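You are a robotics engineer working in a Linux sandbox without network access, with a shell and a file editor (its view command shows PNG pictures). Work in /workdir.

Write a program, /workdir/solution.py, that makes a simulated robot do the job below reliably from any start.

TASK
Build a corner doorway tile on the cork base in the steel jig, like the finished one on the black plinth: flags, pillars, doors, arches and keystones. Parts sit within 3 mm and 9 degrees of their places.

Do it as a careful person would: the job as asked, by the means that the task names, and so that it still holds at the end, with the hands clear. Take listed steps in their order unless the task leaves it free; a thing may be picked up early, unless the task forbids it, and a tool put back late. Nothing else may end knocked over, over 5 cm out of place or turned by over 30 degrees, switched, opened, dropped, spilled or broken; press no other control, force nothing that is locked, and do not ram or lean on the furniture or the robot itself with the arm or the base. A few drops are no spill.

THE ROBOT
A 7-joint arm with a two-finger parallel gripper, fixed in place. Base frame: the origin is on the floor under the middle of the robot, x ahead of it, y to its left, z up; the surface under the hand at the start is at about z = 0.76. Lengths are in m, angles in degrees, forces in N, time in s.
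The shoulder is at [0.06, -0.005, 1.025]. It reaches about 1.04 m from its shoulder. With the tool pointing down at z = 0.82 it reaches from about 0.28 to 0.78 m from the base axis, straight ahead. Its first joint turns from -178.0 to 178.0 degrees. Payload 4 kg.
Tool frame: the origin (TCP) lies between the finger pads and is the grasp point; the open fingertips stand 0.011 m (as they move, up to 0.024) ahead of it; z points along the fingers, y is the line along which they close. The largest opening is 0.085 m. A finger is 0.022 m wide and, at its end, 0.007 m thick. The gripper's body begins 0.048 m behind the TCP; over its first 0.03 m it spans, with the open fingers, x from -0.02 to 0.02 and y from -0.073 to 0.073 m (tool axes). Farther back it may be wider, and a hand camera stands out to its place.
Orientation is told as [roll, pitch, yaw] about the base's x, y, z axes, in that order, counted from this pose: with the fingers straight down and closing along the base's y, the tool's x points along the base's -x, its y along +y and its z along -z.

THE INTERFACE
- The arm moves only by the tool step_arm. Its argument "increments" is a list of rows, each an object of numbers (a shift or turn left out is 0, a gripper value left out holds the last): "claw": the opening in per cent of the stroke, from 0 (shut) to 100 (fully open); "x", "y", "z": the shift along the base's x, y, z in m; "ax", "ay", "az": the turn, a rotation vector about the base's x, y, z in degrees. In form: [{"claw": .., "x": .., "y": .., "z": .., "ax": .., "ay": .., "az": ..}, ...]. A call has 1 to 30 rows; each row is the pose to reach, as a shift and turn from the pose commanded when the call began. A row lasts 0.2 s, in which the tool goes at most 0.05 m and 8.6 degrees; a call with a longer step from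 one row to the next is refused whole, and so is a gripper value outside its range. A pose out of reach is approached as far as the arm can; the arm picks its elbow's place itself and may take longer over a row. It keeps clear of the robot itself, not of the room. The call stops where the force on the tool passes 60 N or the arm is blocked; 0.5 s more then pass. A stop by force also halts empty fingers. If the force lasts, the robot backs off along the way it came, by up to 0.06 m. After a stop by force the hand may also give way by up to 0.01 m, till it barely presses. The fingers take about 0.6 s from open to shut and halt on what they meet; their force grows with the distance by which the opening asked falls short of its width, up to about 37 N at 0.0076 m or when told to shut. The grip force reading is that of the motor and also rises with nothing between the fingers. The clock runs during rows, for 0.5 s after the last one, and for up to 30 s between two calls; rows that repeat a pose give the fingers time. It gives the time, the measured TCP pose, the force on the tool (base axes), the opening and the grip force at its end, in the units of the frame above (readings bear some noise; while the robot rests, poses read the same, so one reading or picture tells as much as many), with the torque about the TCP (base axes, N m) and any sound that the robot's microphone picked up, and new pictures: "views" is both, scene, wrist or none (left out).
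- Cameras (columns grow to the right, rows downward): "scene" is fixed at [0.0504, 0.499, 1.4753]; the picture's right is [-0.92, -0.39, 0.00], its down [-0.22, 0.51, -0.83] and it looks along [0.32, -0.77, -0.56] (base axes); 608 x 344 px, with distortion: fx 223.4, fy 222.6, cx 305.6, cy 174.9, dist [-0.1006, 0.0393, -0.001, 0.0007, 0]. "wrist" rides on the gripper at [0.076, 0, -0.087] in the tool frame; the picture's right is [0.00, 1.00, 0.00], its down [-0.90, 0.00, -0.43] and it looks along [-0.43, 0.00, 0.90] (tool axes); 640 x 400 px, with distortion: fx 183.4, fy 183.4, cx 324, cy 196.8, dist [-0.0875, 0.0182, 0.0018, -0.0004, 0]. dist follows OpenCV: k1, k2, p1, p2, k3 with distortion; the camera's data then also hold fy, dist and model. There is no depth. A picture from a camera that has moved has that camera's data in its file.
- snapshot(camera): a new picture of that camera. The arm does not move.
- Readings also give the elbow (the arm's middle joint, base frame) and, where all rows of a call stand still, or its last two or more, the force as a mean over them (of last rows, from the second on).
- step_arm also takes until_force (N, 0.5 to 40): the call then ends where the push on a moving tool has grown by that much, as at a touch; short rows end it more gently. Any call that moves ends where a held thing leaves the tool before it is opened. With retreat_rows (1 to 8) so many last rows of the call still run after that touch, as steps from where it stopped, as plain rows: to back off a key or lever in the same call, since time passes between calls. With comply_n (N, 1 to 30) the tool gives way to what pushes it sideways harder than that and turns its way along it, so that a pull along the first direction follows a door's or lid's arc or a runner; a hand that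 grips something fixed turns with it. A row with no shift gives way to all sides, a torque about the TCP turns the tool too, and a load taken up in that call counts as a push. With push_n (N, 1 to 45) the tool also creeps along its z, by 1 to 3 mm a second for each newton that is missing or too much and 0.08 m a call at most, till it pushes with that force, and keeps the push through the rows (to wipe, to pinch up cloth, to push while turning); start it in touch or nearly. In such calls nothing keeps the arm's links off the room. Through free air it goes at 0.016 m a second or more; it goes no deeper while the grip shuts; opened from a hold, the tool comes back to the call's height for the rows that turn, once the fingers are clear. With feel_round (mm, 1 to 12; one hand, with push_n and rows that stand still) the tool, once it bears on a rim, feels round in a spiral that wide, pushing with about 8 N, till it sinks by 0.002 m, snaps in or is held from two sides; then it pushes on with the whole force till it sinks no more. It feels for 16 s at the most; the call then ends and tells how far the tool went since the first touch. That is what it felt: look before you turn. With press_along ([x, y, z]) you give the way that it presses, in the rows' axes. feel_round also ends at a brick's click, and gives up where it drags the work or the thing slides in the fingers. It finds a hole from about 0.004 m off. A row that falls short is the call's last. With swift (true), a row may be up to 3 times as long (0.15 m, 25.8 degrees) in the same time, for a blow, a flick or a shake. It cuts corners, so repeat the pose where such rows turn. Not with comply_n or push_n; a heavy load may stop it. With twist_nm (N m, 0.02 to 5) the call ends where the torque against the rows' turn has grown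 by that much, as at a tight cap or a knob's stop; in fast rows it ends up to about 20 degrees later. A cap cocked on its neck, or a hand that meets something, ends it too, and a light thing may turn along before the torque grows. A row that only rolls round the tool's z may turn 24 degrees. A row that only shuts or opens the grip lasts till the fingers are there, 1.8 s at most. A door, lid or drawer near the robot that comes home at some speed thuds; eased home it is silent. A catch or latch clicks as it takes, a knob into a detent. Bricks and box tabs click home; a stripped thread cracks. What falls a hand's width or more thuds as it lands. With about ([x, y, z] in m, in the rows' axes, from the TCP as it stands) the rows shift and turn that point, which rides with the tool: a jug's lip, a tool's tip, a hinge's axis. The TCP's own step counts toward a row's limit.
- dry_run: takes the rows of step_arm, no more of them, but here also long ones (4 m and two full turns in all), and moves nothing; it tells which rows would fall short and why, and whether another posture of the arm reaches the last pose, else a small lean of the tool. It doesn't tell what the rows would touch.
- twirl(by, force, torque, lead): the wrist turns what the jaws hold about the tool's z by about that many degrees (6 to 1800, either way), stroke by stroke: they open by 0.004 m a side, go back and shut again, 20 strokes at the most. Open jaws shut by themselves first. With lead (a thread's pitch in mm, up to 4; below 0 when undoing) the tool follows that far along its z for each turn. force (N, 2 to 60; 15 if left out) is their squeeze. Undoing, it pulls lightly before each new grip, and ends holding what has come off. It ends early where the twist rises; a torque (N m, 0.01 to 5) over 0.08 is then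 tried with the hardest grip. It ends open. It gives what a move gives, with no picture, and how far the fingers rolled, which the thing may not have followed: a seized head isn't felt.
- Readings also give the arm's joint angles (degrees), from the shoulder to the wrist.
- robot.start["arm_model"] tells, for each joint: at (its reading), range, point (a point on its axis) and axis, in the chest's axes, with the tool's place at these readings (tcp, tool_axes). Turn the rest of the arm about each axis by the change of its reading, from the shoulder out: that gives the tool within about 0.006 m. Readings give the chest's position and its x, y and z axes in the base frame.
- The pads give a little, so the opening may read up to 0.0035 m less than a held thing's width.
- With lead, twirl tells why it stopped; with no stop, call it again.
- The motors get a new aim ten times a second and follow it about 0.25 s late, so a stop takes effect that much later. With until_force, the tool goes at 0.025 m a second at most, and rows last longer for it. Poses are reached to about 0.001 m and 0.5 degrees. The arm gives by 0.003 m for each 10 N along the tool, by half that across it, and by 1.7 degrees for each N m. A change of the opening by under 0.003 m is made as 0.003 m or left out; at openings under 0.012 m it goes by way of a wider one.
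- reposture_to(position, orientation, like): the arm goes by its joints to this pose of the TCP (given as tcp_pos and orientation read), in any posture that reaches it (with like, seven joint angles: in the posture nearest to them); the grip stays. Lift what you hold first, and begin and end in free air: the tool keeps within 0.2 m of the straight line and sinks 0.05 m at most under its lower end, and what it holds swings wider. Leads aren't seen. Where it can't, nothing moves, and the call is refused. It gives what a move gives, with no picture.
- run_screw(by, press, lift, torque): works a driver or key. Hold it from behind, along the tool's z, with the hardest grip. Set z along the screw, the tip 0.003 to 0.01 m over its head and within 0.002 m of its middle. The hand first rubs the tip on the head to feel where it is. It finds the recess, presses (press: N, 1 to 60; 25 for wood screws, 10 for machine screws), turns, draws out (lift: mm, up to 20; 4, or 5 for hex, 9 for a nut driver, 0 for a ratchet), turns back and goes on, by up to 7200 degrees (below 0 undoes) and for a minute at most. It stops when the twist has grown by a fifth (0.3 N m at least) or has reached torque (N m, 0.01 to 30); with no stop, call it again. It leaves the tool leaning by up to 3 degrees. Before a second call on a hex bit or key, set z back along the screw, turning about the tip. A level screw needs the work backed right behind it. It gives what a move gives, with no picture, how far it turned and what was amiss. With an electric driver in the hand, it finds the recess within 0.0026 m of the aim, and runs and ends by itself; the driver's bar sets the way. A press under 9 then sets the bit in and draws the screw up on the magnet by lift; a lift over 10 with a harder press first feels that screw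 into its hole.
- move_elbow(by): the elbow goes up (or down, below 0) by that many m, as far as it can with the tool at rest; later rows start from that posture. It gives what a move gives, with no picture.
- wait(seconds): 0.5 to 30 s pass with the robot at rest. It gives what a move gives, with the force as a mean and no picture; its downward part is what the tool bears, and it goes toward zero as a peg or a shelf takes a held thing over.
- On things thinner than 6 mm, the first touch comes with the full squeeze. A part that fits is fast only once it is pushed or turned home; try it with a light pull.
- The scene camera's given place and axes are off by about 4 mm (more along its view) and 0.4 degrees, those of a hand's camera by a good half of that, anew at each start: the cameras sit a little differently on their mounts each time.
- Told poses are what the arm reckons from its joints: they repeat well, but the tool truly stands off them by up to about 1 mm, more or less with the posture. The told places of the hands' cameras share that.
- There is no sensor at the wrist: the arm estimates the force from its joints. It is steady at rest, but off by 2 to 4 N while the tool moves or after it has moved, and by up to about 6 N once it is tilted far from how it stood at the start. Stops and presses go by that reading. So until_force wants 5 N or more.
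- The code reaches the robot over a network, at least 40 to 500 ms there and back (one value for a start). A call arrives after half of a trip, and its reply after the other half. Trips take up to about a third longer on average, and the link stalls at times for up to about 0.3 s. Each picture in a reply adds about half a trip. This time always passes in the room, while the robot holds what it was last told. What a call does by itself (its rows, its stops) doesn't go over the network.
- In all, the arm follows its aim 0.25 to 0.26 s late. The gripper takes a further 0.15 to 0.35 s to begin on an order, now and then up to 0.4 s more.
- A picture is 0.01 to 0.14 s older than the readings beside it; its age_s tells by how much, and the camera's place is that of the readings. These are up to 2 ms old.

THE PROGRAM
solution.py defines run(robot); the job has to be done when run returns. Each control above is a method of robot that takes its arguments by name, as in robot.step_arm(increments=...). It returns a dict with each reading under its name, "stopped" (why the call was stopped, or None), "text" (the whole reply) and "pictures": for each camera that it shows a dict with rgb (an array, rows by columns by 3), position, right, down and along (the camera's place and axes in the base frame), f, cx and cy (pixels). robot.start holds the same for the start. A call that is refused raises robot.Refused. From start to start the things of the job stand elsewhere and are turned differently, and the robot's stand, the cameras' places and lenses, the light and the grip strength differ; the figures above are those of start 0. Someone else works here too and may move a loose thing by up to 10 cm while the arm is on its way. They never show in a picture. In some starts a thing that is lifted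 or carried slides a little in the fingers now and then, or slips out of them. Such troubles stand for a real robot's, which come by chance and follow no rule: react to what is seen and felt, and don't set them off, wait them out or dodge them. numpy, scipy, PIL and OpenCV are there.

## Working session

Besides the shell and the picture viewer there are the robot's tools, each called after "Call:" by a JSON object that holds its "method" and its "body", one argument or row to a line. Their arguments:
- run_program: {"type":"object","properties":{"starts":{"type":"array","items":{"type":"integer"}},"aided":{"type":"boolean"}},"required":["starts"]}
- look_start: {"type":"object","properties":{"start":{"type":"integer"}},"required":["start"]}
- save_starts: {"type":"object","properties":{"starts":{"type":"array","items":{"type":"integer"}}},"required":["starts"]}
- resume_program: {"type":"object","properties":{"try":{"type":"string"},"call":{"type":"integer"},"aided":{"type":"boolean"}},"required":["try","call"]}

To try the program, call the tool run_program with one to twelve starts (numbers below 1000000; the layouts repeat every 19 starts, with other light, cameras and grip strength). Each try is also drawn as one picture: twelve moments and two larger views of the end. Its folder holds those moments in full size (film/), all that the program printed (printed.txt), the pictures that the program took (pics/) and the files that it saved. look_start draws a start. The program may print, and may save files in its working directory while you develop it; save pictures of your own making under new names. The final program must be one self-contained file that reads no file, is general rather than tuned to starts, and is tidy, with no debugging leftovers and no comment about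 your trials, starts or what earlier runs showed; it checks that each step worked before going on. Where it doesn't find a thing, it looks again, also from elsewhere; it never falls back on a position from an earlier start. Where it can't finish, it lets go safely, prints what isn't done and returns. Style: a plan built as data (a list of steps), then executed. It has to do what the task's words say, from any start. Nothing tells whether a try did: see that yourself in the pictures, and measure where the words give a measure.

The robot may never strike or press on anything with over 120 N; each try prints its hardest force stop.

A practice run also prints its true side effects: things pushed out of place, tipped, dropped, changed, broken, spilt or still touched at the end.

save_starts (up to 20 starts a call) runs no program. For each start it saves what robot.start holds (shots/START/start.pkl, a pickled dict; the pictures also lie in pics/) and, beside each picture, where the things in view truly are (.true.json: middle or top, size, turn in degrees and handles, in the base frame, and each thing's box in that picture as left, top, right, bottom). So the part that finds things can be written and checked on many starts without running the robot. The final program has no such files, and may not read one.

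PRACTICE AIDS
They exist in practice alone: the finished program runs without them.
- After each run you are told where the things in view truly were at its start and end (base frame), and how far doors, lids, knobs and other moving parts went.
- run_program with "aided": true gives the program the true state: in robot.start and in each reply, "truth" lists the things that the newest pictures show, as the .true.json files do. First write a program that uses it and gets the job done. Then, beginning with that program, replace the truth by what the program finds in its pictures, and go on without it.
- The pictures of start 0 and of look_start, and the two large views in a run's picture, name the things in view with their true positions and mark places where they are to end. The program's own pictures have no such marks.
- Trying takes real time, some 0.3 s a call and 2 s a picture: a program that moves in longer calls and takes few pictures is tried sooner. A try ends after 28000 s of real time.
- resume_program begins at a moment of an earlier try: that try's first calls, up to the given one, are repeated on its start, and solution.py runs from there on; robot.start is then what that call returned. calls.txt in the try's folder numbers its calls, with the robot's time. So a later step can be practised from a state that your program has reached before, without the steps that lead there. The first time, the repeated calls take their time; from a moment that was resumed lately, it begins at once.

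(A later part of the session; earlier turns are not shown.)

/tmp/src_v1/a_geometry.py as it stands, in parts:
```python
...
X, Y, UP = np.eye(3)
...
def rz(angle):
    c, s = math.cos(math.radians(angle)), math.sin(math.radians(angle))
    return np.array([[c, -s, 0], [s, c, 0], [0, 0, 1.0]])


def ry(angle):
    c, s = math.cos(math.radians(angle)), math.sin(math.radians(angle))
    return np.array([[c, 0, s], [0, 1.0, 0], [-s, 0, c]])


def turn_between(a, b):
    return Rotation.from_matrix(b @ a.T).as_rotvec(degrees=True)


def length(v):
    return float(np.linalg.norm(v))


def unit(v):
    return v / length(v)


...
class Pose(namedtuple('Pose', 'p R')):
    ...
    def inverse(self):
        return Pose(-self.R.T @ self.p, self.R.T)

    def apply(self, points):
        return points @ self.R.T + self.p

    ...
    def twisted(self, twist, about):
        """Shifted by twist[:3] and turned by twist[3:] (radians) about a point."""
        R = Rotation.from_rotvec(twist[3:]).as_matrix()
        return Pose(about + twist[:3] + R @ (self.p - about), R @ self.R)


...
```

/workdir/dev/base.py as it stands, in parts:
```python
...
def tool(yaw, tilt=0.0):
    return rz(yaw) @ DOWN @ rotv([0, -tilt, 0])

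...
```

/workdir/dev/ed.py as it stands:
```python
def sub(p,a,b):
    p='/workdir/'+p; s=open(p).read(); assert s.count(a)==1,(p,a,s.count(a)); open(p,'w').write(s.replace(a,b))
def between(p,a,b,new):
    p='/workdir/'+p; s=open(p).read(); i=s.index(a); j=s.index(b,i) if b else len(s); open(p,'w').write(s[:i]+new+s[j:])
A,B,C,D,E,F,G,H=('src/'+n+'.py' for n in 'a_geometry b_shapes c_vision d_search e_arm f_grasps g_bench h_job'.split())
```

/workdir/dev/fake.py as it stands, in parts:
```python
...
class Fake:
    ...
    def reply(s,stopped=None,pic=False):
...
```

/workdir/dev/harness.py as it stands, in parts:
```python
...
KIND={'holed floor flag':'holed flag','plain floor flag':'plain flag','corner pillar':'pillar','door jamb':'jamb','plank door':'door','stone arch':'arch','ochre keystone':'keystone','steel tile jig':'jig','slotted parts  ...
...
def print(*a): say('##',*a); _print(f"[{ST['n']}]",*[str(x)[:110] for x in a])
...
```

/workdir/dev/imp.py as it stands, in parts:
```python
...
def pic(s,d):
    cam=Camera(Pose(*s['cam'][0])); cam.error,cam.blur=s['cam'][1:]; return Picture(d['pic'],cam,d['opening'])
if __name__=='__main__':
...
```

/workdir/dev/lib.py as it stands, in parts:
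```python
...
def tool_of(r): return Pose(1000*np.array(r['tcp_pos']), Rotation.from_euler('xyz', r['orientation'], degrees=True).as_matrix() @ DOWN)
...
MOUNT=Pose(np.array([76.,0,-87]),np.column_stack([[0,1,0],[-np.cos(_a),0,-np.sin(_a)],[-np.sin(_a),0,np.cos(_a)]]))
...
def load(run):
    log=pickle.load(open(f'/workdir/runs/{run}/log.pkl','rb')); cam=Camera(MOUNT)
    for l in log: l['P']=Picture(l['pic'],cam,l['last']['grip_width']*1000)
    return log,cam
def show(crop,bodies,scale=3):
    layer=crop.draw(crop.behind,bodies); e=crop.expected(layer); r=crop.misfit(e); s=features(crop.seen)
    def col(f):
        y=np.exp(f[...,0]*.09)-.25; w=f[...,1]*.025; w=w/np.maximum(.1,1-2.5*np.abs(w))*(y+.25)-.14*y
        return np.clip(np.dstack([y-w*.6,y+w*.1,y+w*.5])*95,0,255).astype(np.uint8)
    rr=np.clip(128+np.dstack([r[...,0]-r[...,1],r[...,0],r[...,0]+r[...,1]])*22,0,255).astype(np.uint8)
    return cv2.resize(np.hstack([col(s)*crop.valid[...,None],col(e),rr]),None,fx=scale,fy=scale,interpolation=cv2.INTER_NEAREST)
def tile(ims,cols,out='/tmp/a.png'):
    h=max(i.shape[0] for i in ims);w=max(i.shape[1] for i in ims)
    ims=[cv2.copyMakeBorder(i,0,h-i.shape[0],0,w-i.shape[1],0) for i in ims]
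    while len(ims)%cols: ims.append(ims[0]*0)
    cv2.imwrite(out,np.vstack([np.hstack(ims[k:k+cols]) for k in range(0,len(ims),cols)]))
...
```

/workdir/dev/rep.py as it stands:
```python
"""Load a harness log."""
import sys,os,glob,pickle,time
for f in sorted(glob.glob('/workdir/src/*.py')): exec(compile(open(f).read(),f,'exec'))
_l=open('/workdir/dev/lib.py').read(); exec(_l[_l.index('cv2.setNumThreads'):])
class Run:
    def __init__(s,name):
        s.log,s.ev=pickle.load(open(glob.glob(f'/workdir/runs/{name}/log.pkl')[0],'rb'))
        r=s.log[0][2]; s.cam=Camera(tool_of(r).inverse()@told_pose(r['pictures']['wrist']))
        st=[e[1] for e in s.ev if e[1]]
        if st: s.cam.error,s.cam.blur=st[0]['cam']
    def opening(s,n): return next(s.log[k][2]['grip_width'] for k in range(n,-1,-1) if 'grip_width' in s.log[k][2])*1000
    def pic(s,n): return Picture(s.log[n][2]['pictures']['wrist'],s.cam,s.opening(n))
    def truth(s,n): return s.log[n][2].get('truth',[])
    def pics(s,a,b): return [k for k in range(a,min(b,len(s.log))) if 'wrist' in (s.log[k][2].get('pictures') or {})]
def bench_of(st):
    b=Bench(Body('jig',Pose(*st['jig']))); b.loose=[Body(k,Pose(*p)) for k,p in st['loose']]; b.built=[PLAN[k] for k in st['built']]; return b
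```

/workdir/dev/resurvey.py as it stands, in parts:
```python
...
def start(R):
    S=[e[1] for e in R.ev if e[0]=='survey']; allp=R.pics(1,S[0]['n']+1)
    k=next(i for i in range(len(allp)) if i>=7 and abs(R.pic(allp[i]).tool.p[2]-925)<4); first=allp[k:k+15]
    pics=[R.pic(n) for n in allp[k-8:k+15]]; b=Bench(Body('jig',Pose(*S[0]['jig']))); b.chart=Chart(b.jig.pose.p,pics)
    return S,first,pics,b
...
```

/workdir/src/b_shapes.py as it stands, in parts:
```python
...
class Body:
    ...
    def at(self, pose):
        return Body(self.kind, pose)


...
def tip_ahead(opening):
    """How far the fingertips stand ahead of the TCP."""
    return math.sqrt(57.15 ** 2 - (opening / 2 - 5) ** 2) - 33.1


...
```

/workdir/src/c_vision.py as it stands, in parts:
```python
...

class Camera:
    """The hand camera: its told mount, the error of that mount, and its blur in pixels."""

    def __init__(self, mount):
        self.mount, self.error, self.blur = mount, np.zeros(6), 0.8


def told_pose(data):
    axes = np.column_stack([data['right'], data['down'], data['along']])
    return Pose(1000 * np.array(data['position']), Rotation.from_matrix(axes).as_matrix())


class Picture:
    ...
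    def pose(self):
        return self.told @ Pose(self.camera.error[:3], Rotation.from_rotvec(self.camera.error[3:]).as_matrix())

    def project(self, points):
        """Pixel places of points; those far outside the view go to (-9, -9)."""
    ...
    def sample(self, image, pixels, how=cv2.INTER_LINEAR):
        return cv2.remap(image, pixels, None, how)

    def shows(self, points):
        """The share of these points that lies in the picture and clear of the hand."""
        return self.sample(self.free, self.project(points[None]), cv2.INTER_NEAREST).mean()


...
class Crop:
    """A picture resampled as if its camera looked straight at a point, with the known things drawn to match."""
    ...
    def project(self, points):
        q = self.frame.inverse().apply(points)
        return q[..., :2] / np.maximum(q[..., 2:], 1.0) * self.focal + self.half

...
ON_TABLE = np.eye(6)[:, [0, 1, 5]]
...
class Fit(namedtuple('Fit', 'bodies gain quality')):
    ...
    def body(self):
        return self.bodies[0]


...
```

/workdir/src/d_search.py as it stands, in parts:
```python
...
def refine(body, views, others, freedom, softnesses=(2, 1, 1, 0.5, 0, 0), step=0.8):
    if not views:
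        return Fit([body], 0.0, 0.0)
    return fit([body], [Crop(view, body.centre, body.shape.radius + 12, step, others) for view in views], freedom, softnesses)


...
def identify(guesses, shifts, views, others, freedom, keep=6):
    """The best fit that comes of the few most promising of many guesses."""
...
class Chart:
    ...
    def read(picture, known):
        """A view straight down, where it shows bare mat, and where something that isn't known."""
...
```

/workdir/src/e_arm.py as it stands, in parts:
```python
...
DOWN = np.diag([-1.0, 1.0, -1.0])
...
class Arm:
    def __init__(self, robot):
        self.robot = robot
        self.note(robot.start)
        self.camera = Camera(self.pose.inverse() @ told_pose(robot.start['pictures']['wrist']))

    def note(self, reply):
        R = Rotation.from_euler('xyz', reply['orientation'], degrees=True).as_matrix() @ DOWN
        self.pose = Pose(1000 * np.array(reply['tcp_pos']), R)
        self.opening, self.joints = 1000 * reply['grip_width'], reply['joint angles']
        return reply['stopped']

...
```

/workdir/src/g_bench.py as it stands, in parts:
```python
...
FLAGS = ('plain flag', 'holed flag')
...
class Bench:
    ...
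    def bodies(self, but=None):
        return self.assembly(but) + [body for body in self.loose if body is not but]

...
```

```bash
cd /workdir; export OMP_NUM_THREADS=1 OPENBLAS_NUM_THREADS=1; cat > dev/imp2.py <<'EOF'
__name__='x'
exec(open('/workdir/dev/imp.py').read())
def model(part,picture,others,opening):
    x,y,z=picture.tool.R.T; down=unit(-UP+y*y[2])
    pivot=picture.tool.p+z*(tip_ahead(opening)-(3 if part.kind in FLAGS else 10))
    freedom=np.array([np.r_[down,0,0,0],np.r_[np.cross(y,part.centre-pivot),y]]).T
    guesses=[part.at(part.pose.twisted(np.r_[0,0,0,a*y],pivot)) for a in np.radians(range(-32,33,4))]
    still=refine(part,[picture],others,freedom,(),.5)
    near=refine(part,[picture],others,freedom,(2,1.5,1,.5,0,0),.5)
    far=identify(guesses,np.outer(np.arange(-6,24),down),[picture],others,freedom,3)
    far=refine(far.body,[picture],others,freedom,(),.5)
    f=lambda r:f"{r.quality:.2f} g{r.gain:5.0f} {(r.body.centre-part.centre)@z:4.1f} {turn_between(part.pose.R,r.body.pose.R)@y:5.1f}"
    return f"{still.quality:.2f} g{still.gain:5.0f} | {f(near)} | {f(far)}"
for s in S:
    a=s['shots'][0]; t0=a['c']
    for k,b in enumerate(s['shots'][:2]):
        if len(s['shots'])<2 or (k==0 and len(sys.argv)<2): continue
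        B=pic(s,b); part=Body(s['kind'],B.tool@Pose(*s['hold'])); others=[x for x in bench_of(b['st']).bodies() if length(x.centre-part.centre)>3]
        print(f"{s['run'][9:]} {a['n']:3d} {s['kind'][:6]:6} {'J' if b['atjig'] else ' '} sl{b['slant']:2.0f} t{b['tilt']:2d} dz{(b['c']-t0)[2]:4.1f} ",model(part,B,others,b['opening']))
EOF
python3 dev/imp2.py
```

```text
200  62 plain  J sl 0 t 1 dz 0.5  0.66 g 1142 | 0.65 g 1130  0.6   2.5 | 0.65 g 1115  0.6  -6.8
200  89 holed  J sl 0 t 0 dz 0.0  0.54 g  739 | 0.57 g  779  1.4   8.4 | 0.48 g  645  4.3  22.5
200 112 holed  J sl 0 t 0 dz 0.0  0.54 g  731 | 0.57 g  752  1.0   9.0 | 0.51 g  671  4.6  24.3
200 130 holed  J sl 0 t 0 dz 0.3  0.43 g  829 | 0.52 g 1044  2.6  -4.2 | 0.45 g 1281 29.9 -28.6
200 162 holed  J sl 0 t 0 dz 0.7  0.54 g  786 | 0.56 g  803  0.7   6.4 | 0.47 g 1046 19.6 -38.4
202  62 plain  J sl 0 t 1 dz 0.0  0.48 g  786 | 0.61 g  983 -2.7   3.3 | 0.62 g  966 -2.6   1.6
202  93 holed    sl10 t 0 dz 0.1  0.40 g  692 | 0.57 g  974 -1.3   0.5 | 0.58 g  966 -1.5   0.3
202 155 holed  J sl 0 t 0 dz 0.8  0.31 g  425 | 0.53 g  705 -1.7  10.4 | 0.44 g  563  0.3  23.7
202 211 holed  J sl 1 t 0 dz 0.7  0.46 g  629 | 0.53 g  710 -0.6   9.7 | 0.45 g  577  0.4  21.0
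202 268 holed  J sl 0 t 0 dz 1.0  0.36 g  476 | 0.55 g  707 -1.1   9.6 | 0.46 g  581  1.7  25.1
202 294 holed    sl 0 t 1 dz 0.2  0.72 g 1611 | 0.71 g 1602 -0.1  -4.5 | 0.70 g 1562 -0.1  -6.6
202 311 holed  J sl 0 t 0 dz 0.7  0.34 g  455 | 0.54 g  711 -1.5  10.4 | 0.44 g  555  0.6  24.0
202 331 holed    sl10 t 0 dz 0.9  0.64 g 1304 | 0.65 g 1319 -0.4  -1.9 | 0.65 g 1318  0.2  -2.5
202 350 holed  J sl 0 t 0 dz 0.5  0.46 g  716 | 0.52 g  779 -0.7   6.7 | 0.41 g  951 20.1 -36.0
202 370 holed    sl50 t 1 dz 0.7  0.78 g 1329 | 0.82 g 1408  1.2   7.6 | 0.81 g 1397  1.7   3.1
202 391 holed  J sl 0 t 0 dz 0.5  0.53 g  857 | 0.54 g  866  0.1   3.4 | 0.43 g 1001 19.2 -30.0
202 425 holed  J sl 0 t16 dz 8.1  0.18 g  258 | 0.42 g  650  5.4   8.3 | 0.43 g 1086 26.0  -8.6
107  63 plain  J sl 0 t 0 dz 0.4  0.52 g  918 | 0.56 g 1000 -1.6   4.4 | 0.57 g  977 -1.9   9.2
107  97 holed    sl10 t 0 dz 0.7  0.56 g 1370 | 0.60 g 1507  0.9  -1.5 | 0.60 g 1517  0.9  -2.3
107 114 holed  J sl 0 t 0 dz 0.2  0.51 g  766 | 0.56 g  820 -0.2   7.9 | 0.46 g  669  1.6  20.1
107 171 holed  J sl 0 t 0 dz 0.2  0.49 g  748 | 0.52 g  771  1.4   6.8 | 0.53 g  800  1.2   6.2
107 228 holed  J sl 0 t 0 dz 0.5  0.50 g  762 | 0.54 g  797  1.1   6.8 | 0.46 g  687  3.9  20.9
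107 285 holed  J sl 0 t 1 dz 0.1  0.49 g  761 | 0.51 g  765  0.9   7.5 | 0.44 g  652  3.0  23.0
107 390 holed  J sl 0 t 0 dz 0.6  0.53 g  801 | 0.52 g  784  0.7   6.6 | 0.42 g  631  3.0  20.1
107 449 holed    sl 0 t 0 dz 0.7  0.64 g 1350 | 0.65 g 1367  0.1  -1.8 | 0.65 g 1367  0.4   0.2
107 466 holed  J sl 0 t 0 dz 0.2  0.47 g  708 | 0.55 g  813 -0.4   8.6 | 0.47 g  671  2.3  24.1
100 108 plain  J sl 0 t 0 dz 0.4  0.42 g  736 | 0.62 g 1087 -3.4   4.4 | 0.59 g  990 -3.6   4.5
100 137 holed  J sl 0 t 0 dz 0.1  0.21 g  314 | 0.47 g  686 -2.0   9.6 | 0.43 g  594  1.7  26.0
100 158 holed  J sl 0 t 1 dz 0.3  0.19 g  273 | 0.47 g  654 -1.8   9.6 | 0.40 g  520  1.3  26.4
100 183 holed    sl20 t 0 dz 0.7  0.58 g 1185 | 0.59 g 1218 -0.2  -1.7 | 0.59 g 1213 -0.2  -1.7
100 203 holed  J sl 0 t 0 dz 0.9  0.41 g  720 | 0.57 g  998 -2.0   3.0 | 0.53 g  923  1.6  16.4
100 317 holed  J sl 1 t 0 dz 0.4  0.44 g  681 | 0.51 g  777 -0.5   5.5 | 0.41 g  582  1.6  23.8
209  62 plain  J sl 0 t 0 dz 0.1  0.53 g  942 | 0.64 g 1130 -2.1   1.7 | 0.62 g 1051 -2.1  -1.3
209  93 holed  J sl 1 t 4 dz 1.8  0.30 g  418 | 0.58 g  782 -1.0  11.3 | 0.49 g  631  1.7  25.6
209 113 holed  J sl 0 t 0 dz 0.3  0.55 g  809 | 0.59 g  871 -0.3   7.0 | 0.60 g  867 -0.5   7.0
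209 134 holed  J sl 0 t 0 dz 0.2  0.35 g  483 | 0.56 g  755 -1.4   8.7 | 0.49 g  635  1.9  25.4
209 169 holed  J sl 0 t 0 dz 0.3  0.63 g 1109 | 0.69 g 1217 -1.3   0.5 | 0.72 g 1283  0.4  -2.8
209 195 holed    sl50 t 0 dz 0.2  0.77 g 1342 | 0.80 g 1397  0.1  -3.3 | 0.80 g 1402 -0.1  -3.4
209 211 holed  J sl 0 t 1 dz 0.7  0.63 g 1125 | 0.61 g 1097 -0.8   0.9 | 0.65 g 1189  1.3  -3.2
209 242 pillar J sl 0 t 0 dz 0.2  0.41 g  532 | 0.49 g  635 -2.1  -0.4 | 0.39 g  264 -2.8 -32.0
209 273 pillar J sl 0 t 0 dz 0.3  0.47 g  633 | 0.47 g  634 -0.5  -0.1 | 0.38 g  259 -3.1 -32.0
209 303 jamb   J sl 0 t 0 dz 0.5  0.38 g  393 | 0.52 g  537 -2.3  -3.2 | 0.52 g  530 -2.3  -3.5
209 328 jamb   J sl 0 t 0 dz 0.6  0.54 g  670 | 0.59 g  723  1.8  -0.7 | 0.59 g  730  1.9   0.0
209 358 door   J sl 0 t 1 dz 0.3  0.66 g  557 | 0.69 g  583 -2.1  -0.7 | 0.66 g  552 -4.2   0.6
209 423 door   J sl 0 t 0 dz-0.1  0.64 g  550 | 0.69 g  596 -3.0   0.1 | 0.67 g  572 -5.9   1.7
209 496 door     sl50 t 0 dz 0.2  0.12 g  166 | 0.36 g  479  2.1   0.5 | 0.32 g  436  1.6   1.8
209 515 door   J sl 0 t 1 dz 0.3  0.60 g  416 | 0.61 g  421  2.2  -2.5 | 0.61 g  487 25.3 -14.9
209 541 door   J sl 0 t 0 dz 0.5  0.64 g  455 | 0.64 g  457 -0.3  -0.1 | 0.64 g  448 -0.7  -0.2
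209 568 door     sl50 t 1 dz 0.2  0.68 g  334 | 0.71 g  343  2.0  -0.9 | 0.43 g  219  2.0 -32.0
209 587 door   J sl 0 t 1 dz-0.2  0.65 g  466 | 0.66 g  468 -1.3   0.1 | 0.66 g  471 -2.3   1.0
209 613 door   J sl 0 t 0 dz 0.2  0.66 g  485 | 0.67 g  492 -0.6  -0.5 | 0.66 g  483 -1.6   0.7
209 641 door   J sl 0 t 0 dz 5.0  0.53 g  374 | 0.62 g  440  3.1   0.7 | 0.59 g  416 10.9 -38.5
209 669 door   J sl 0 t 0 dz-0.1  0.66 g  480 | 0.66 g  482 -1.1   0.3 | 0.64 g  466 -2.5   1.6
209 696 door   J sl 0 t 1 dz 0.1  0.67 g  480 | 0.67 g  486 -0.7   0.4 | 0.67 g  477 -1.1   0.7
209 720 door   J sl 0 t 0 dz-0.8  0.66 g  495 | 0.67 g  501 -0.7   0.3 | 0.63 g  465 -3.4   1.3
209 747 door   J sl 0 t 0 dz 0.1  0.65 g  482 | 0.65 g  482 -0.6   0.1 | 0.65 g  479 -1.2   0.9
209 772 door   J sl 0 t 1 dz-0.3  0.65 g  482 | 0.65 g  488 -0.8   0.2 | 0.64 g  478 -2.0   1.1
209 836 door     sl 0 t90 dz 0.4  0.54 g 1291 | 0.64 g 1547 -2.5   1.8 | 0.64 g 1498 -2.3   2.5
213  66 plain  J sl 0 t 0 dz 1.1  0.70 g 1261 | 0.74 g 1316 -0.9   0.8 | 0.73 g 1294 -0.3   4.2
213  93 holed  J sl 0 t 1 dz 0.3  0.36 g  451 | 0.53 g  645 -0.8  10.1 | 0.48 g  573  1.9  23.5
213 116 holed    sl 0 t 1 dz 0.6  0.60 g 1067 | 0.73 g 1292 -1.9  -2.1 | 0.73 g 1278 -1.8  -2.1
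213 135 holed  J sl 0 t 0 dz-0.1  0.39 g  503 | 0.51 g  654 -1.0   9.8 | 0.47 g  586  0.8  22.7
213 153 holed    sl 0 t 0 dz-0.1  0.58 g 1127 | 0.75 g 1456 -2.4  -1.4 | 0.75 g 1428 -2.6  -1.5
213 265 holed    sl 0 t 3 dz-0.2  0.50 g  798 | 0.75 g 1185 -3.3   0.1 | 0.66 g 1018 -2.4   6.6
213 381 holed    sl 4 t 4 dz 0.5  0.64 g 1150 | 0.75 g 1360 -1.9  -4.8 | 0.75 g 1338 -2.0  -5.3
213 398 holed  J sl 0 t 0 dz 0.4  0.25 g  307 | 0.55 g  679 -2.1   9.3 | 0.50 g  587  1.6  27.6
213 437 holed    sl 4 t 2 dz-0.0  0.45 g  770 | 0.67 g 1131 -3.4   2.0 | 0.39 g  662 -0.4 -32.0
213 454 holed  J sl 0 t 1 dz 0.1  0.58 g  971 | 0.69 g 1157 -1.7   2.9 | 0.69 g 1160 -0.6   1.2
```

```bash
cd /workdir; export OMP_NUM_THREADS=1 OPENBLAS_NUM_THREADS=1; cat > /tmp/t1.py <<'EOF'
__name__='x'
exec(open('/workdir/dev/imp.py').read())
ims=[]
for s in S:
    a=s['shots'][0]
    if (s['run'][9:],a['n']) not in (('200',89),('100',137),('100',108),('213',398),('213',153),('209',303)): continue
    for b in s['shots'][:2]:
        B=pic(s,b); part=Body(s['kind'],B.tool@Pose(*s['hold'])); others=[x for x in bench_of(b['st']).bodies() if length(x.centre-part.centre)>3]
        im=show(Crop(B,part.centre,32,.35,others),[part],1.4); cv2.putText(im,f"{s['run'][9:]} {b['n']}",(5,20),0,.6,(0,0,255),2); ims.append(im)
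tile(ims,2)
EOF
python3 /tmp/t1.py
```

```text
(no output)
```

View /tmp/a.png

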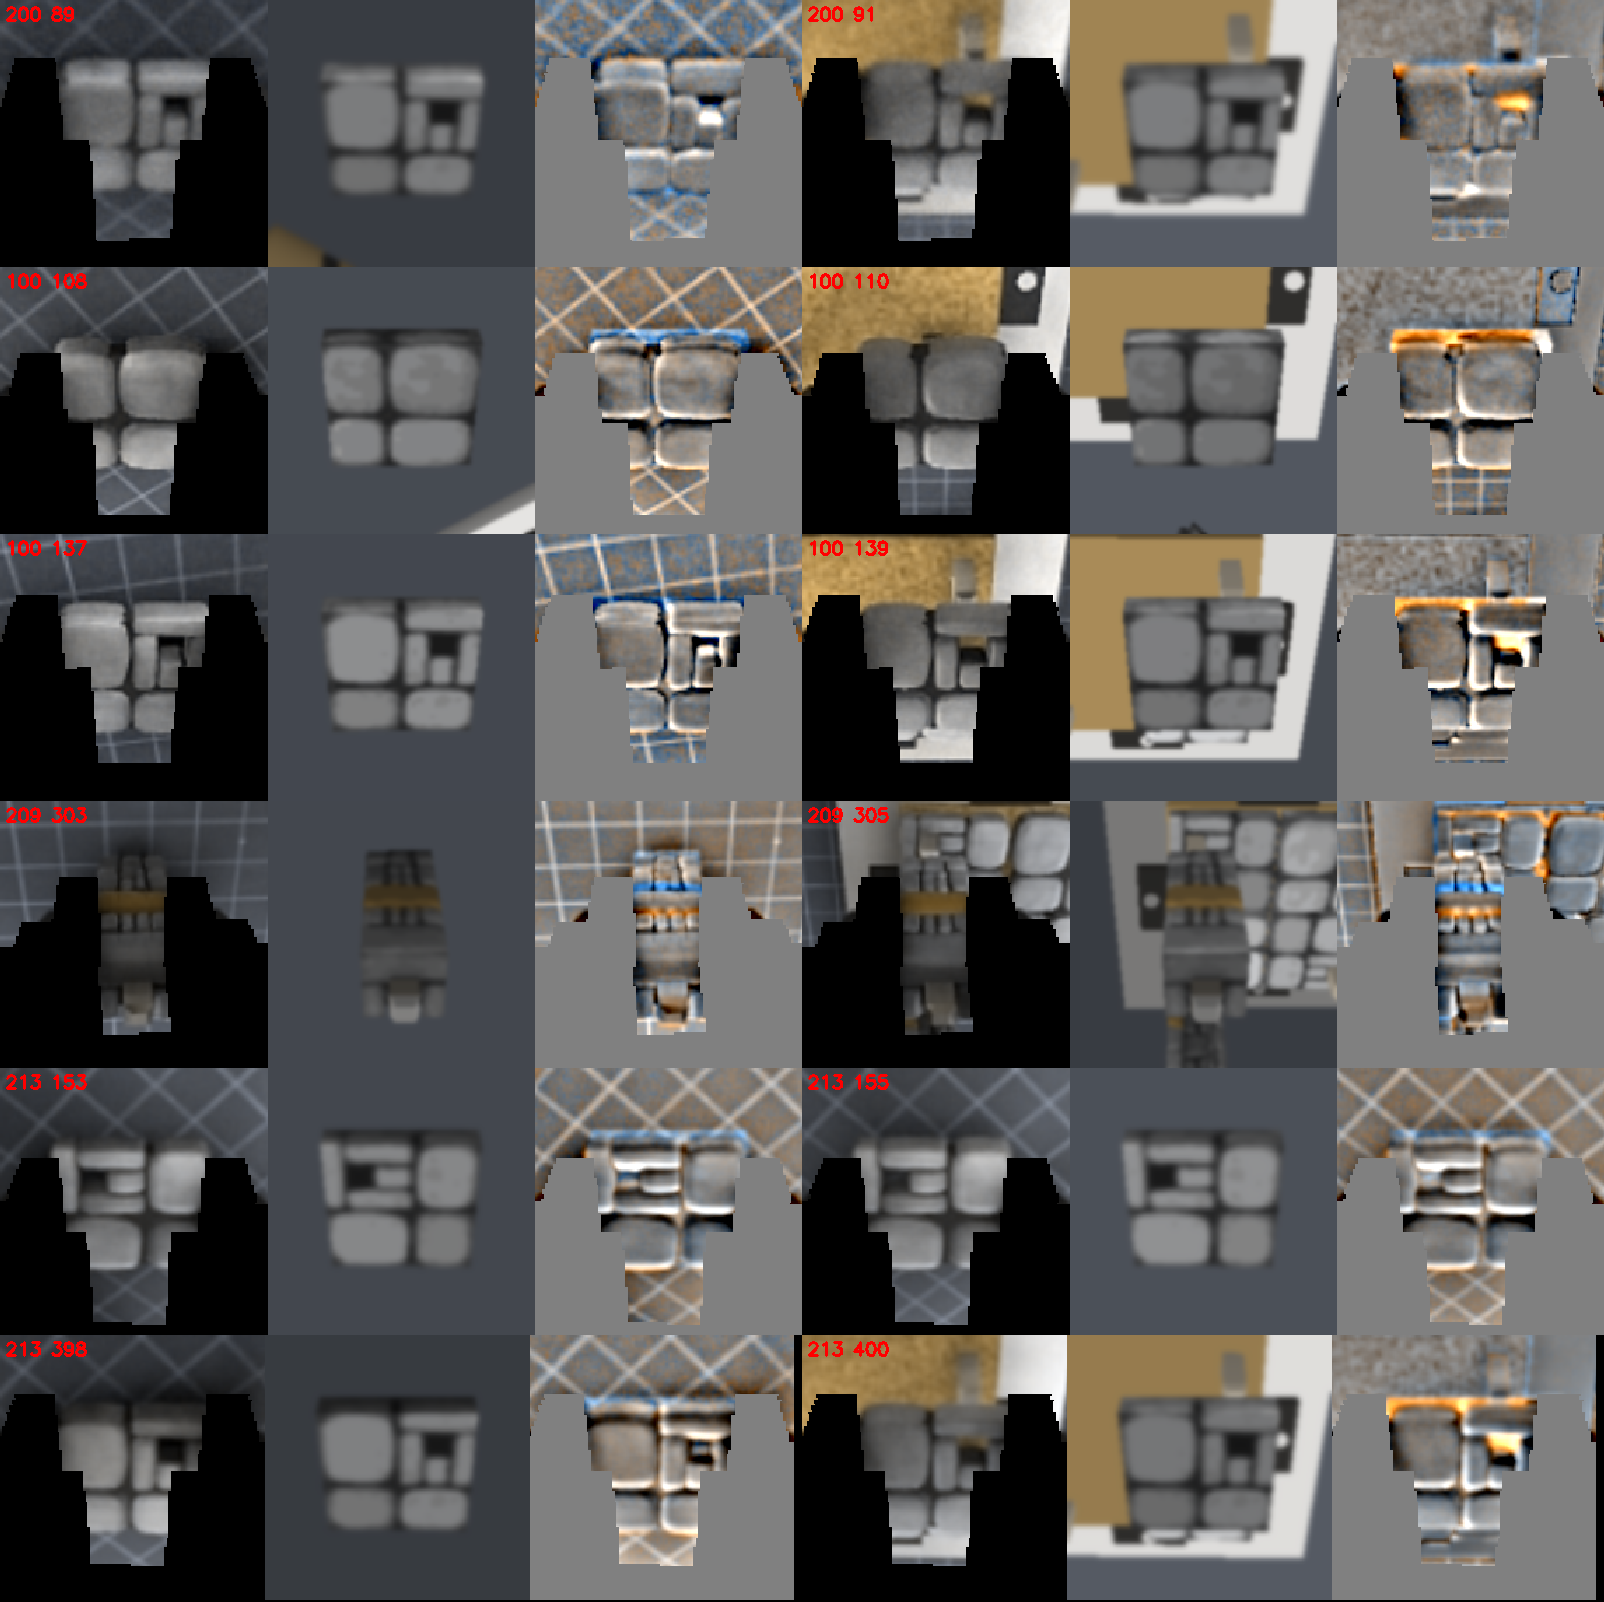

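```bash
cd /workdir; export OMP_NUM_THREADS=1 OPENBLAS_NUM_THREADS=1; cat > /tmp/t1.py <<'EOF'
exec(open('/workdir/dev/rep.py').read())
for run in ('015_start209','015_start100'):
    R=Run(run)
    for e,f in zip(R.ev,R.ev[1:]):
        if e[0]!='examine' or f[0]!='took': continue
        part=Body(e[2][0],Pose(*e[2][1])); n=f[1]['n']; ns=R.pics(0,n+1)[-4:]
        if part.tilt>1: continue
        others=[x for x in bench_of(e[1]).bodies() if length(x.centre-part.centre)>5]; T=R.pic(n).tool; line=f"{n:3d} {part.kind[:6]:6}"
        tr=[]
        for k in ns:
            r=refine(part,[R.pic(k)],others,ON_TABLE,(1,.5,0,0,0),.5); d=T.R.T@(r.body.centre-part.centre); line+=f" | {d[0]:4.1f} {d[1]:4.1f} q{r.quality:.2f}"
            t=min([t for t in R.truth(k) if KIND.get(t['name'])==part.kind],key=lambda t:length(np.array(t['centre'])*1000-part.centre)); tr.append(np.array(t['centre'])*1000)
        P=[T.R.T@(tool_of(R.log[k][2]).p-T.p) for k in (n-2,n-1)]
        print(line,'truth moved',T.R.T@(tr[-1]-tr[0]),'hand',P[0],P[1],'F',np.array(R.log[n-1][2]['ft_force']), 'tilt',turn_between(R.pic(ns[-2]).tool.R,T.R)@T.R)
EOF
python3 /tmp/t1.py
```

```text
 62 plain  | -0.2  0.1 q0.82 |  0.1 -0.2 q0.82 |  0.4 -0.1 q0.78 |  1.1  0.8 q0.71 truth moved [ 0.48  0.88 -1.  ] hand [-1.24 -0.77  0.05] [-1.28 -0.63  0.05] F [-0.3  0.6  2.3] tilt [-0.04  0.02  0.54]
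 93 holed  |  0.0 -0.2 q0.81 |  0.1  0.1 q0.81 | -0.2  0.2 q0.79 | -0.5  0.8 q0.71 truth moved [-0.03  1.   -1.  ] hand [-1.26 -0.46  0.11] [-1.57 -0.16  0.11] F [-0.3 -1.   1.1] tilt [-0.14 -0.52  0.17]
113 holed  | -0.1  0.1 q0.82 |  0.2 -0.1 q0.81 |  0.1  0.0 q0.75 | -0.1  1.1 q0.71 truth moved [-0.13  1.41 -1.  ] hand [-0.05  0.37  0.21] [-0.12  0.29  0.  ] F [0.4 0.8 0.5] tilt [ 0.    0.03 -0.4 ]
134 holed  | -0.2  0.2 q0.82 |  0.3 -0.3 q0.82 | -0.1  0.0 q0.77 | -0.2 -0.6 q0.71 truth moved [ 0.51 -0.86 -1.  ] hand [-1.12  0.56  0.26] [-1.15  0.43  0.06] F [-0.3  0.1  2.1] tilt [-0.33  0.31 -0.5 ]
169 holed  | -0.0 -0.2 q0.77 |  0.0  0.1 q0.77 | -0.2  0.1 q0.72 | -0.3 -0.2 q0.68 truth moved [-0.  0. -1.] hand [-0.11  0.16 -0.32] [ 0.05  0.   -0.02] F [ 0.6 -0.7  1.7] tilt [ 0.04 -0.03 -0.02]
211 holed  | -0.1  0.0 q0.84 | -0.0 -0.1 q0.82 |  0.2  0.1 q0.75 |  0.3  0.6 q0.71 truth moved [ 0.   -0.01 -1.  ] hand [-0.4   0.3   0.43] [-0.48  0.23  0.23] F [0.7 0.  0.7] tilt [0.64 0.14 0.52]
242 pillar |  0.0  0.2 q0.74 |  0.1 -0.2 q0.76 | -0.2 -0.1 q0.70 | -0.6  1.2 q0.65 truth moved [-0.34  1.37  0.  ] hand [-1.09 -0.73  0.26] [-1.09 -0.73  0.16] F [-0.3 -0.7  0.4] tilt [-0.03  0.   -1.01]
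273 pillar | -0.2  0.0 q0.74 |  0.2 -0.1 q0.77 | -0.2  0.1 q0.66 | -0.2  0.2 q0.55 truth moved [0. 0. 0.] hand [-0.19  0.67  0.05] [-0.22  0.81  0.05] F [-0.5  0.2  1.2] tilt [ 0.14 -0.06  0.29]
303 jamb   | -0.2  0.2 q0.76 |  0.0 -0.2 q0.76 |  0.1 -0.1 q0.71 |  0.3 -0.2 q0.56 truth moved [0. 0. 0.] hand [-1.19  0.59  0.  ] [-1.27  0.52  0.  ] F [-0.9  0.2  0.9] tilt [ 0.17 -0.36 -1.12]
328 jamb   | -0.1  0.3 q0.75 |  0.2 -0.1 q0.79 |  0.2  0.0 q0.72 |  0.9 -0.2 q0.59 truth moved [ 0.96  0.28 -0.  ] hand [-0.06  0.19  0.38] [-0.1  -0.03  0.08] F [ 0.8  1.1 -0.1] tilt [-0.46 -0.21 -0.03]
358 door   | -0.1  0.4 q0.45 |  0.1 -0.5 q0.64 |  0.3  0.0 q0.52 |  1.2  0.5 q0.43 truth moved [0. 0. 0.] hand [-1.52 -0.3   0.12] [-1.51 -0.3   0.02] F [0.7 1.7 1.5] tilt [-0.24  0.54  1.02]
423 door   | -0.4  0.3 q0.61 |  0.3 -0.0 q0.72 | -0.0 -0.2 q0.50 |  1.5  0.1 q0.39 truth moved [0. 0. 0.] hand [-2.72 -0.55  0.39] [-1.67 -0.05  0.09] F [0.6 1.2 1.1] tilt [0.13 0.36 0.65]
515 door   | -0.3 -0.0 q0.51 |  0.3 -0.1 q0.62 |  0.1  0.0 q0.54 |  0.2 -0.5 q0.55 truth moved [-0.87 -0.5   0.  ] hand [-1.36  0.43  0.28] [-1.22  0.39  0.18] F [-0.1  0.7  1.4] tilt [-0.06  0.09  0.03]
541 door   | -0.4 -0.1 q0.64 |  0.3  0.3 q0.58 |  0.2 -0.1 q0.53 |  0.2 -0.7 q0.56 truth moved [0. 0. 0.] hand [-0.04  0.67  0.01] [-0.18  0.68  0.11] F [0.3 0.2 1.2] tilt [-0.2   0.16 -0.1 ]
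587 door   | -0.1 -0.3 q0.65 |  0.0  0.3 q0.53 |  0.1  0.1 q0.54 |  0.0 -1.7 q0.55 truth moved [-0.49 -0.87 -0.  ] hand [-0.28  0.27  0.55] [-0.33  0.19  0.15] F [-0.8  0.7  0.4] tilt [-0.12  0.   -0.51]
613 door   | -0.0 -0.1 q0.60 |  0.0  0.3 q0.60 |  0.1 -0.2 q0.51 |  0.4 -1.3 q0.54 truth moved [0. 0. 0.] hand [-0.96  0.3  -0.04] [-0.5   0.5   0.17] F [0.  1.5 0.8] tilt [-0.33  0.42  0.03]
641 door   | -0.2 -0.2 q0.62 |  0.1  0.3 q0.57 |  0.4 -0.3 q0.53 |  0.8 -1.8 q0.52 truth moved [ 0.38 -1.36 -0.  ] hand [-0.55  0.75  0.5 ] [-0.5   0.84  0.2 ] F [-0.1  0.3  0.2] tilt [ 0.02  0.03 -0.51]
669 door   | -0.1 -0.4 q0.61 |  0.0  0.4 q0.57 |  0.6 -0.1 q0.48 |  0.7 -1.2 q0.56 truth moved [0. 0. 0.] hand [-0.7   0.38  0.36] [-0.42  0.46  0.16] F [-0.5  1.  -0.5] tilt [-0.01  0.48 -0.52]
696 door   |  0.1 -0.4 q0.59 | -0.1  0.5 q0.60 |  0.6 -0.0 q0.51 |  0.4 -1.7 q0.56 truth moved [0. 0. 0.] hand [-0.78  0.56  0.31] [-0.39  0.45  0.21] F [0.4 1.5 2.4] tilt [-0.01  0.33 -0.47]
720 door   | -0.3 -0.4 q0.60 |  0.2  0.4 q0.58 |  0.3  0.0 q0.53 |  0.4 -1.3 q0.53 truth moved [0. 0. 0.] hand [-0.32  0.66  0.46] [-0.4   0.71  0.36] F [-1.  -0.3  2.4] tilt [-0.16 -0.02 -0.49]
747 door   |  0.1 -0.3 q0.61 | -0.1  0.2 q0.58 |  0.5  0.0 q0.57 |  0.9 -1.0 q0.53 truth moved [ 0.87 -0.5  -0.  ] hand [-0.57  0.38 -0.14] [-0.54  0.24 -0.04] F [-1.   1.1  0.8] tilt [0.02 0.04 0.01]
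772 door   | -0.2 -0.3 q0.63 |  0.1  0.3 q0.58 |  0.5 -0.2 q0.57 |  0.5 -1.7 q0.53 truth moved [-0.49 -0.87 -0.  ] hand [-0.65  0.49  0.63] [-0.56  0.44  0.33] F [ 1.5 -0.9  1.3] tilt [ 0.07  0.51 -0.55]
 61 plain  | -0.2  0.5 q0.72 |  0.1 -0.3 q0.78 |  0.3 -0.2 q0.74 |  0.5  0.2 q0.70 truth moved [-0.  0. -1.] hand [-1.76 -0.94  0.67] [-1.35 -0.96 -0.13] F [ 1.1 -1.1 -0.4] tilt [0.16 0.07 0.07]
108 plain  | -0.1  0.4 q0.79 | -0.0 -0.2 q0.80 |  0.4 -0.3 q0.76 |  0.7  0.5 q0.70 truth moved [-0.16  1.41 -1.  ] hand [-1.84  0.16 -0.26] [-1.87 -0.2  -0.37] F [ 0.4 -1.5  0.4] tilt [-0.37 -0.01 -0.11]
137 holed  | -0.1  0.2 q0.77 | -0.1 -0.2 q0.77 |  0.5 -0.1 q0.73 | -0.3  0.2 q0.67 truth moved [ 0.15  0.99 -1.  ] hand [ 0.48 -1.34  0.06] [-0.22 -1.23 -0.43] F [-0.1 -0.2 -0.3] tilt [-0.28 -0.4   0.49]
158 holed  | -0.2  0.1 q0.77 |  0.1  0.2 q0.78 |  0.4 -0.3 q0.74 | -0.0 -0.4 q0.72 truth moved [ 0.01 -0.   -1.  ] hand [-0.95 -1.35  0.01] [-0.99 -1.26 -0.19] F [ 0.4 -1.2 -0.2] tilt [-0.11  0.4   0.33]
183 holed  |  0.1 -0.1 q0.70 | -0.2 -0.0 q0.72 |  0.2  0.1 q0.66 |  0.2  0.9 q0.61 truth moved [-0.24  1.   -0.98] hand [ 0.05 -1.5   0.36] [-0.11 -1.1  -0.22] F [-1.4 -0.6  1.2] tilt [-0.54  0.28 -0.26]
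203 holed  | -0.2  0.3 q0.76 | -0.1 -0.2 q0.78 |  0.3  0.1 q0.74 | -0.1 -0.9 q0.68 truth moved [-0.63 -0.78 -1.  ] hand [-1.31 -0.28 -0.  ] [-1.52 -0.38 -0.2 ] F [ 0.2 -1.   0.6] tilt [-0.02 -0.06 -0.98]
317 holed  | -0.0  0.1 q0.79 |  0.0 -0.3 q0.78 |  0.1  0.2 q0.73 |  0.2 -0.6 q0.66 truth moved [-0.36 -0.93 -1.  ] hand [-0.91  0.6   0.24] [-0.85  0.47 -0.06] F [ 0.4 -1.2  0.6] tilt [-0.01 -0.61  0.45]
```

```bash
cd /workdir; export OMP_NUM_THREADS=1 OPENBLAS_NUM_THREADS=1; cat > /tmp/t1.py <<'EOF'
exec(open('/workdir/dev/rep.py').read())
R=Run('015_start209')
print(R.log[62][2]['text']); print({k:v for k,v in R.log[62][2]['pictures']['wrist'].items() if k!='rgb'})
print(R.cam.mount)
for n in list(range(54,66))+list(range(416,425)):
    name,kw,r=R.log[n]
    T=R.pic(n).tool if name=='snapshot' else tool_of(r)
    print(n,name,r.get('time_s'),T.p,Rotation.from_matrix(T.R@DOWN).as_euler('xyz',degrees=True),len(kw.get('increments',[])),r.get('joint angles'),r.get('stopped'))
EOF
python3 /tmp/t1.py
```

```text
taken
{'position': array([ 0.48, -0.11,  0.87]), 'right': array([ 0.88, -0.48,  0.  ]), 'down': array([-0.43, -0.79,  0.43]), 'along': array([-0.2 , -0.38, -0.9 ]), 'f': 183.4, 'cx': 324.0, 'cy': 196.8, 'fy': 183.4, 'dist': array([-0.09,  0.02,  0.  , -0.  ,  0.  ]), 'model': 'radial', 'age_s': 0.037}
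Pose(p=array([ 75.  ,  -0.15, -86.7 ]), R=array([[ 0.  , -0.9 , -0.43],
       [ 1.  ,  0.  , -0.  ],
       [ 0.  , -0.43,  0.9 ]]))
54 snapshot None [ 357.71 -214.91  810.73] [   0.16   -0.02 -118.53] 0 None None
55 step_arm 111.4 [ 445.8 -177.3  799.4] [   0.    -0.1 -118. ] 7 [-37.9, 37.5, -19.0, 109.0, 19.5, 36.7, 68.7] None
56 snapshot None [ 447.01 -176.71  799.78] [   0.09    0.02 -118.04] 0 None None
57 step_arm 112.9 [ 444.9 -177.8  793.6] [   0.1    0.  -118.6] 1 [-37.7, 38.0, -18.5, 109.5, 19.7, 35.5, 68.1] None
58 step_arm 113.8 [ 446.8 -178.2  793.8] [  -0.4   -0.2 -118.5] 1 [-37.5, 38.4, -18.6, 108.5, 19.6, 36.6, 68.2] None
59 step_arm 114.6 [ 446.8 -177.   793.3] [   0.1    0.  -118. ] 1 [-37.5, 38.2, -18.6, 109.1, 19.8, 35.7, 68.4] None
60 step_arm 115.7 [ 446.1 -177.3  784.6] [   0.1    0.  -118.6] 2 [-37.1, 39.1, -17.9, 109.6, 20.2, 34.3, 67.6] None
61 step_arm 117.5 [ 446.2 -177.4  784.6] [   0.1    0.  -118.6] 1 [-37.1, 39.1, -17.9, 109.6, 20.2, 34.3, 67.6] None
62 snapshot None [ 447.37 -176.58  784.65] [   0.14    0.04 -118.58] 0 None None
63 step_arm 122.3 [ 500.  -286.3  812.6] [ -0.3   0.1 135.3] 18 [-27.6, 43.4, 9.6, 88.5, -9.1, 48.7, -4.0] None
64 snapshot None [ 501.06 -287.13  812.72] [ -0.29   0.21 135.36] 0 None None
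65 step_arm 123.8 [ 499.7 -285.9  813.6] [  0.2   1.7 135. ] 1 [-26.6, 42.5, 10.2, 90.4, -8.8, 46.3, -5.0] None
416 snapshot None [ 300.6  -429.    868.82] [  -0.13   -0.02 -173.84] 0 None None
417 step_arm 695.3 [ 378.9 -480.3  859.1] [   0.    -0.5 -173.9] 7 [-56.9, 45.8, -1.2, 72.7, 1.4, 61.8, 61.6] None
418 snapshot None [ 380.33 -479.98  858.76] [   0.03   -0.35 -173.85] 0 None None
419 step_arm 696.5 [ 379.7 -479.3  854.6] [   0.2    0.1 -174.4] 1 [-57.1, 45.7, -1.3, 73.7, 1.1, 60.3, 61.3] None
420 step_arm 697.7 [ 380.9 -479.6  853.6] [  -0.2   -0.1 -174. ] 1 [-57.0, 46.2, -1.4, 73.0, 1.1, 61.0, 61.6] None
421 step_arm 699.7 [ 380.2 -479.4  824.8] [  -0.2   -0.1 -174. ] 6 [-57.1, 48.3, -1.3, 74.7, 1.2, 57.3, 61.6] None
422 step_arm 701.0 [ 381.3 -479.8  825.1] [  -0.1   -0.1 -174.5] 1 [-56.9, 48.3, -1.2, 74.5, 1.1, 57.4, 61.1] None
423 snapshot None [ 382.96 -479.69  825.19] [  -0.09    0.01 -174.51] 0 None None
424 step_arm 707.5 [ 548.1 -306.8  928.7] [   0.3   -0.1 -133.8] 26 [-37.7, 42.0, -11.1, 67.4, 8.0, 71.0, 73.0] None
```

```bash
cd /workdir; export OMP_NUM_THREADS=1 OPENBLAS_NUM_THREADS=1; cat > /tmp/t1.py <<'EOF'
exec(open('/workdir/dev/rep.py').read())
np.set_printoptions(precision=2,suppress=True,linewidth=200)
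for run in '200 202 107 100 209 213'.split():
    R=Run('015_start'+run); A=[];B=[];rot=[]
    for n in range(2,len(R.log)):
        if R.log[n][0]=='snapshot' and R.log[n-1][0]=='step_arm':
            T=tool_of(R.log[n-1][2]); C=told_pose(R.log[n][2]['pictures']['wrist'])
            A.append(np.c_[T.R,np.eye(3)]); B.append(C.p-T.p); rot.append(turn_between(R.cam.mount.R,T.R.T@C.R))
    A=np.vstack(A);B=np.hstack(B); x=np.linalg.lstsq(np.vstack([A,[0,0,0,0,0,10]]),np.r_[B,0],rcond=None)[0]; res=(B-A@x).reshape(-1,3)
    print(run,'start mount',R.cam.mount.p,'fit',x,'res',res.std(0),abs(res).max(0),'rot',np.mean(rot,0),np.std(rot,0))
r=R.log[0][2]; print(r['tcp_pos'],r['orientation'],r['pictures']['wrist']['position'].tolist(),r['chest position'],r['chest axes'])
r=R.log[50][2]; print(r['pictures']['wrist']['position'].tolist(),r['pictures']['wrist']['right'].tolist())
r=R.log[51][2]; print(r['text'])
EOF
python3 /tmp/t1.py
```

```text
200 start mount [ 76.4   -0.08 -86.6 ] fit [ 75.73  -0.08 -86.94  -0.47   0.02   0.01] res [0.37 0.24 0.24] [0.89 0.77 0.72] rot [-0.01  0.03  0.05] [0.08 0.05 0.08]
202 start mount [ 75.3   0.3 -86.8] fit [ 75.7   -0.   -86.93   0.64   0.32  -0.01] res [0.27 0.24 0.25] [1.2  0.71 0.98] rot [-0.02  0.04  0.01] [0.06 0.04 0.05]
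107 start mount [ 76.05   0.6  -86.93] fit [ 75.67  -0.08 -86.93  -0.25   0.48  -0.01] res [0.34 0.35 0.3 ] [1.12 1.32 1.22] rot [-0.13 -0.1   0.01] [0.11 0.06 0.06]
100 start mount [ 75.2   -0.52 -86.9 ] fit [ 75.69   0.02 -86.89   0.61  -0.47   0.  ] res [0.4  0.3  0.34] [1.48 1.14 1.34] rot [ 0.03  0.1  -0.02] [0.11 0.06 0.07]
209 start mount [ 75.    -0.15 -86.7 ] fit [ 75.71  -0.04 -86.89   0.76   0.07  -0.01] res [0.27 0.26 0.28] [0.95 0.94 1.26] rot [-0.02  0.08  0.01] [0.06 0.05 0.05]
213 start mount [ 75.   -0.2 -87.1] fit [ 75.73   0.01 -86.91   0.55  -0.36  -0.  ] res [0.26 0.27 0.32] [1.   1.04 1.46] rot [-0.1   0.11  0.04] [0.1  0.07 0.05]
[0.0914, -0.4811, 0.9992] [0.0, 0.0, 0.0] [0.0164, -0.4813, 1.0863] [-0.0002, 0.0002, 1.0249] [[1.0, 0.0002, 0.0], [-0.0002, 1.0, 0.0], [0.0, 0.0, 1.0]]Traceback (most recent call last):
  File "/tmp/t1.py", line 12, in <module>
    r=R.log[50][2]; print(r['pictures']['wrist']['position'].tolist(),r['pictures']['wrist']['right'].tolist())
                          ~~~~~~~~~~~~~^^^^^^^^^
KeyError: 'wrist'
```

```bash
cd /workdir; export OMP_NUM_THREADS=1 OPENBLAS_NUM_THREADS=1; cat > /tmp/e1.py <<'EOF'
exec(open('/workdir/dev/ed.py').read())
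between(C,'class Camera:','def told_pose','''class Camera:
    """The hand camera: its told mount, the error of that mount, and its blur in pixels."""
    mount = Pose(np.array([75.7, 0, -86.9]), ry(-25.5) @ rz(90))

    def __init__(self):
        self.error, self.blur = np.zeros(6), 0.8


''')
between(E,'        self.robot = robot','    def note(','''        self.robot, self.camera = robot, Camera()
        told = told_pose(robot.start['pictures']['wrist']) @ Camera.mount.inverse()
        self.reading_offset = told.p - 1000 * np.array(robot.start['tcp_pos'])
        self.note(robot.start)

''')
sub(E,"Pose(1000 * np.array(reply['tcp_pos']), R)","Pose(1000 * np.array(reply['tcp_pos']) + self.reading_offset, R)")
sub('dev/rep.py',"s.cam=Camera(tool_of(r).inverse()@told_pose(r['pictures']['wrist']))","s.cam=Camera()")
sub('dev/imp.py',"Camera(Pose(*s['cam'][0]))","Camera()")
sub('dev/lib.py',"Camera(MOUNT)","Camera()")
EOF
python3 /tmp/e1.py; cat > /tmp/t1.py <<'EOF'
exec(open('/workdir/dev/rep.py').read())
for run in '200 202 107 100 209 213'.split():
    R=Run('015_start'+run); rot=[turn_between(tool_of(R.log[n-1][2]).R,R.pic(n).tool.R)@R.pic(n).tool.R for n in R.pics(2,80) if R.log[n-1][0]=='step_arm']; print(np.mean(rot,0))
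ims=[]
for run in '202 100 209 213 200'.split():
    R=Run('015_start'+run); c=[]
    for n in R.pics(60,2000):
        for t in R.truth(n):
            if 'flag' in t['name'] and t['tilt']==90:
                p=np.array(t['centre'])*1000; e=told_pose(R.log[n][2]['pictures']['wrist'])
                if length(e.p-p)<175: c.append((length(e.p-p),n,p))
    for d,n,p in sorted(c,key=lambda x:x[0])[:8]:
        P=R.pic(n)
        if P.shows(p[None])<1: continue
        cr=Crop(P,p,30,.25); im=np.uint8(np.clip(P.sample(P.data['rgb'][...,::-1].copy(),P.project(cr.frame.apply(cr.rays*d)),cv2.INTER_CUBIC)*1.3,0,255)); cv2.putText(im,f'{run} {n}',(5,20),0,.6,(0,0,255),2); ims.append(im)
tile(ims,7)
EOF
python3 /tmp/t1.py
```

```text
[-0.01  0.05 -0.02]
[-0.01  0.03 -0.08]
[-0.04 -0.01 -0.02]
[0.06 0.04 0.02]
[-0.01  0.03  0.01]
[-0.05  0.05  0.05]
```

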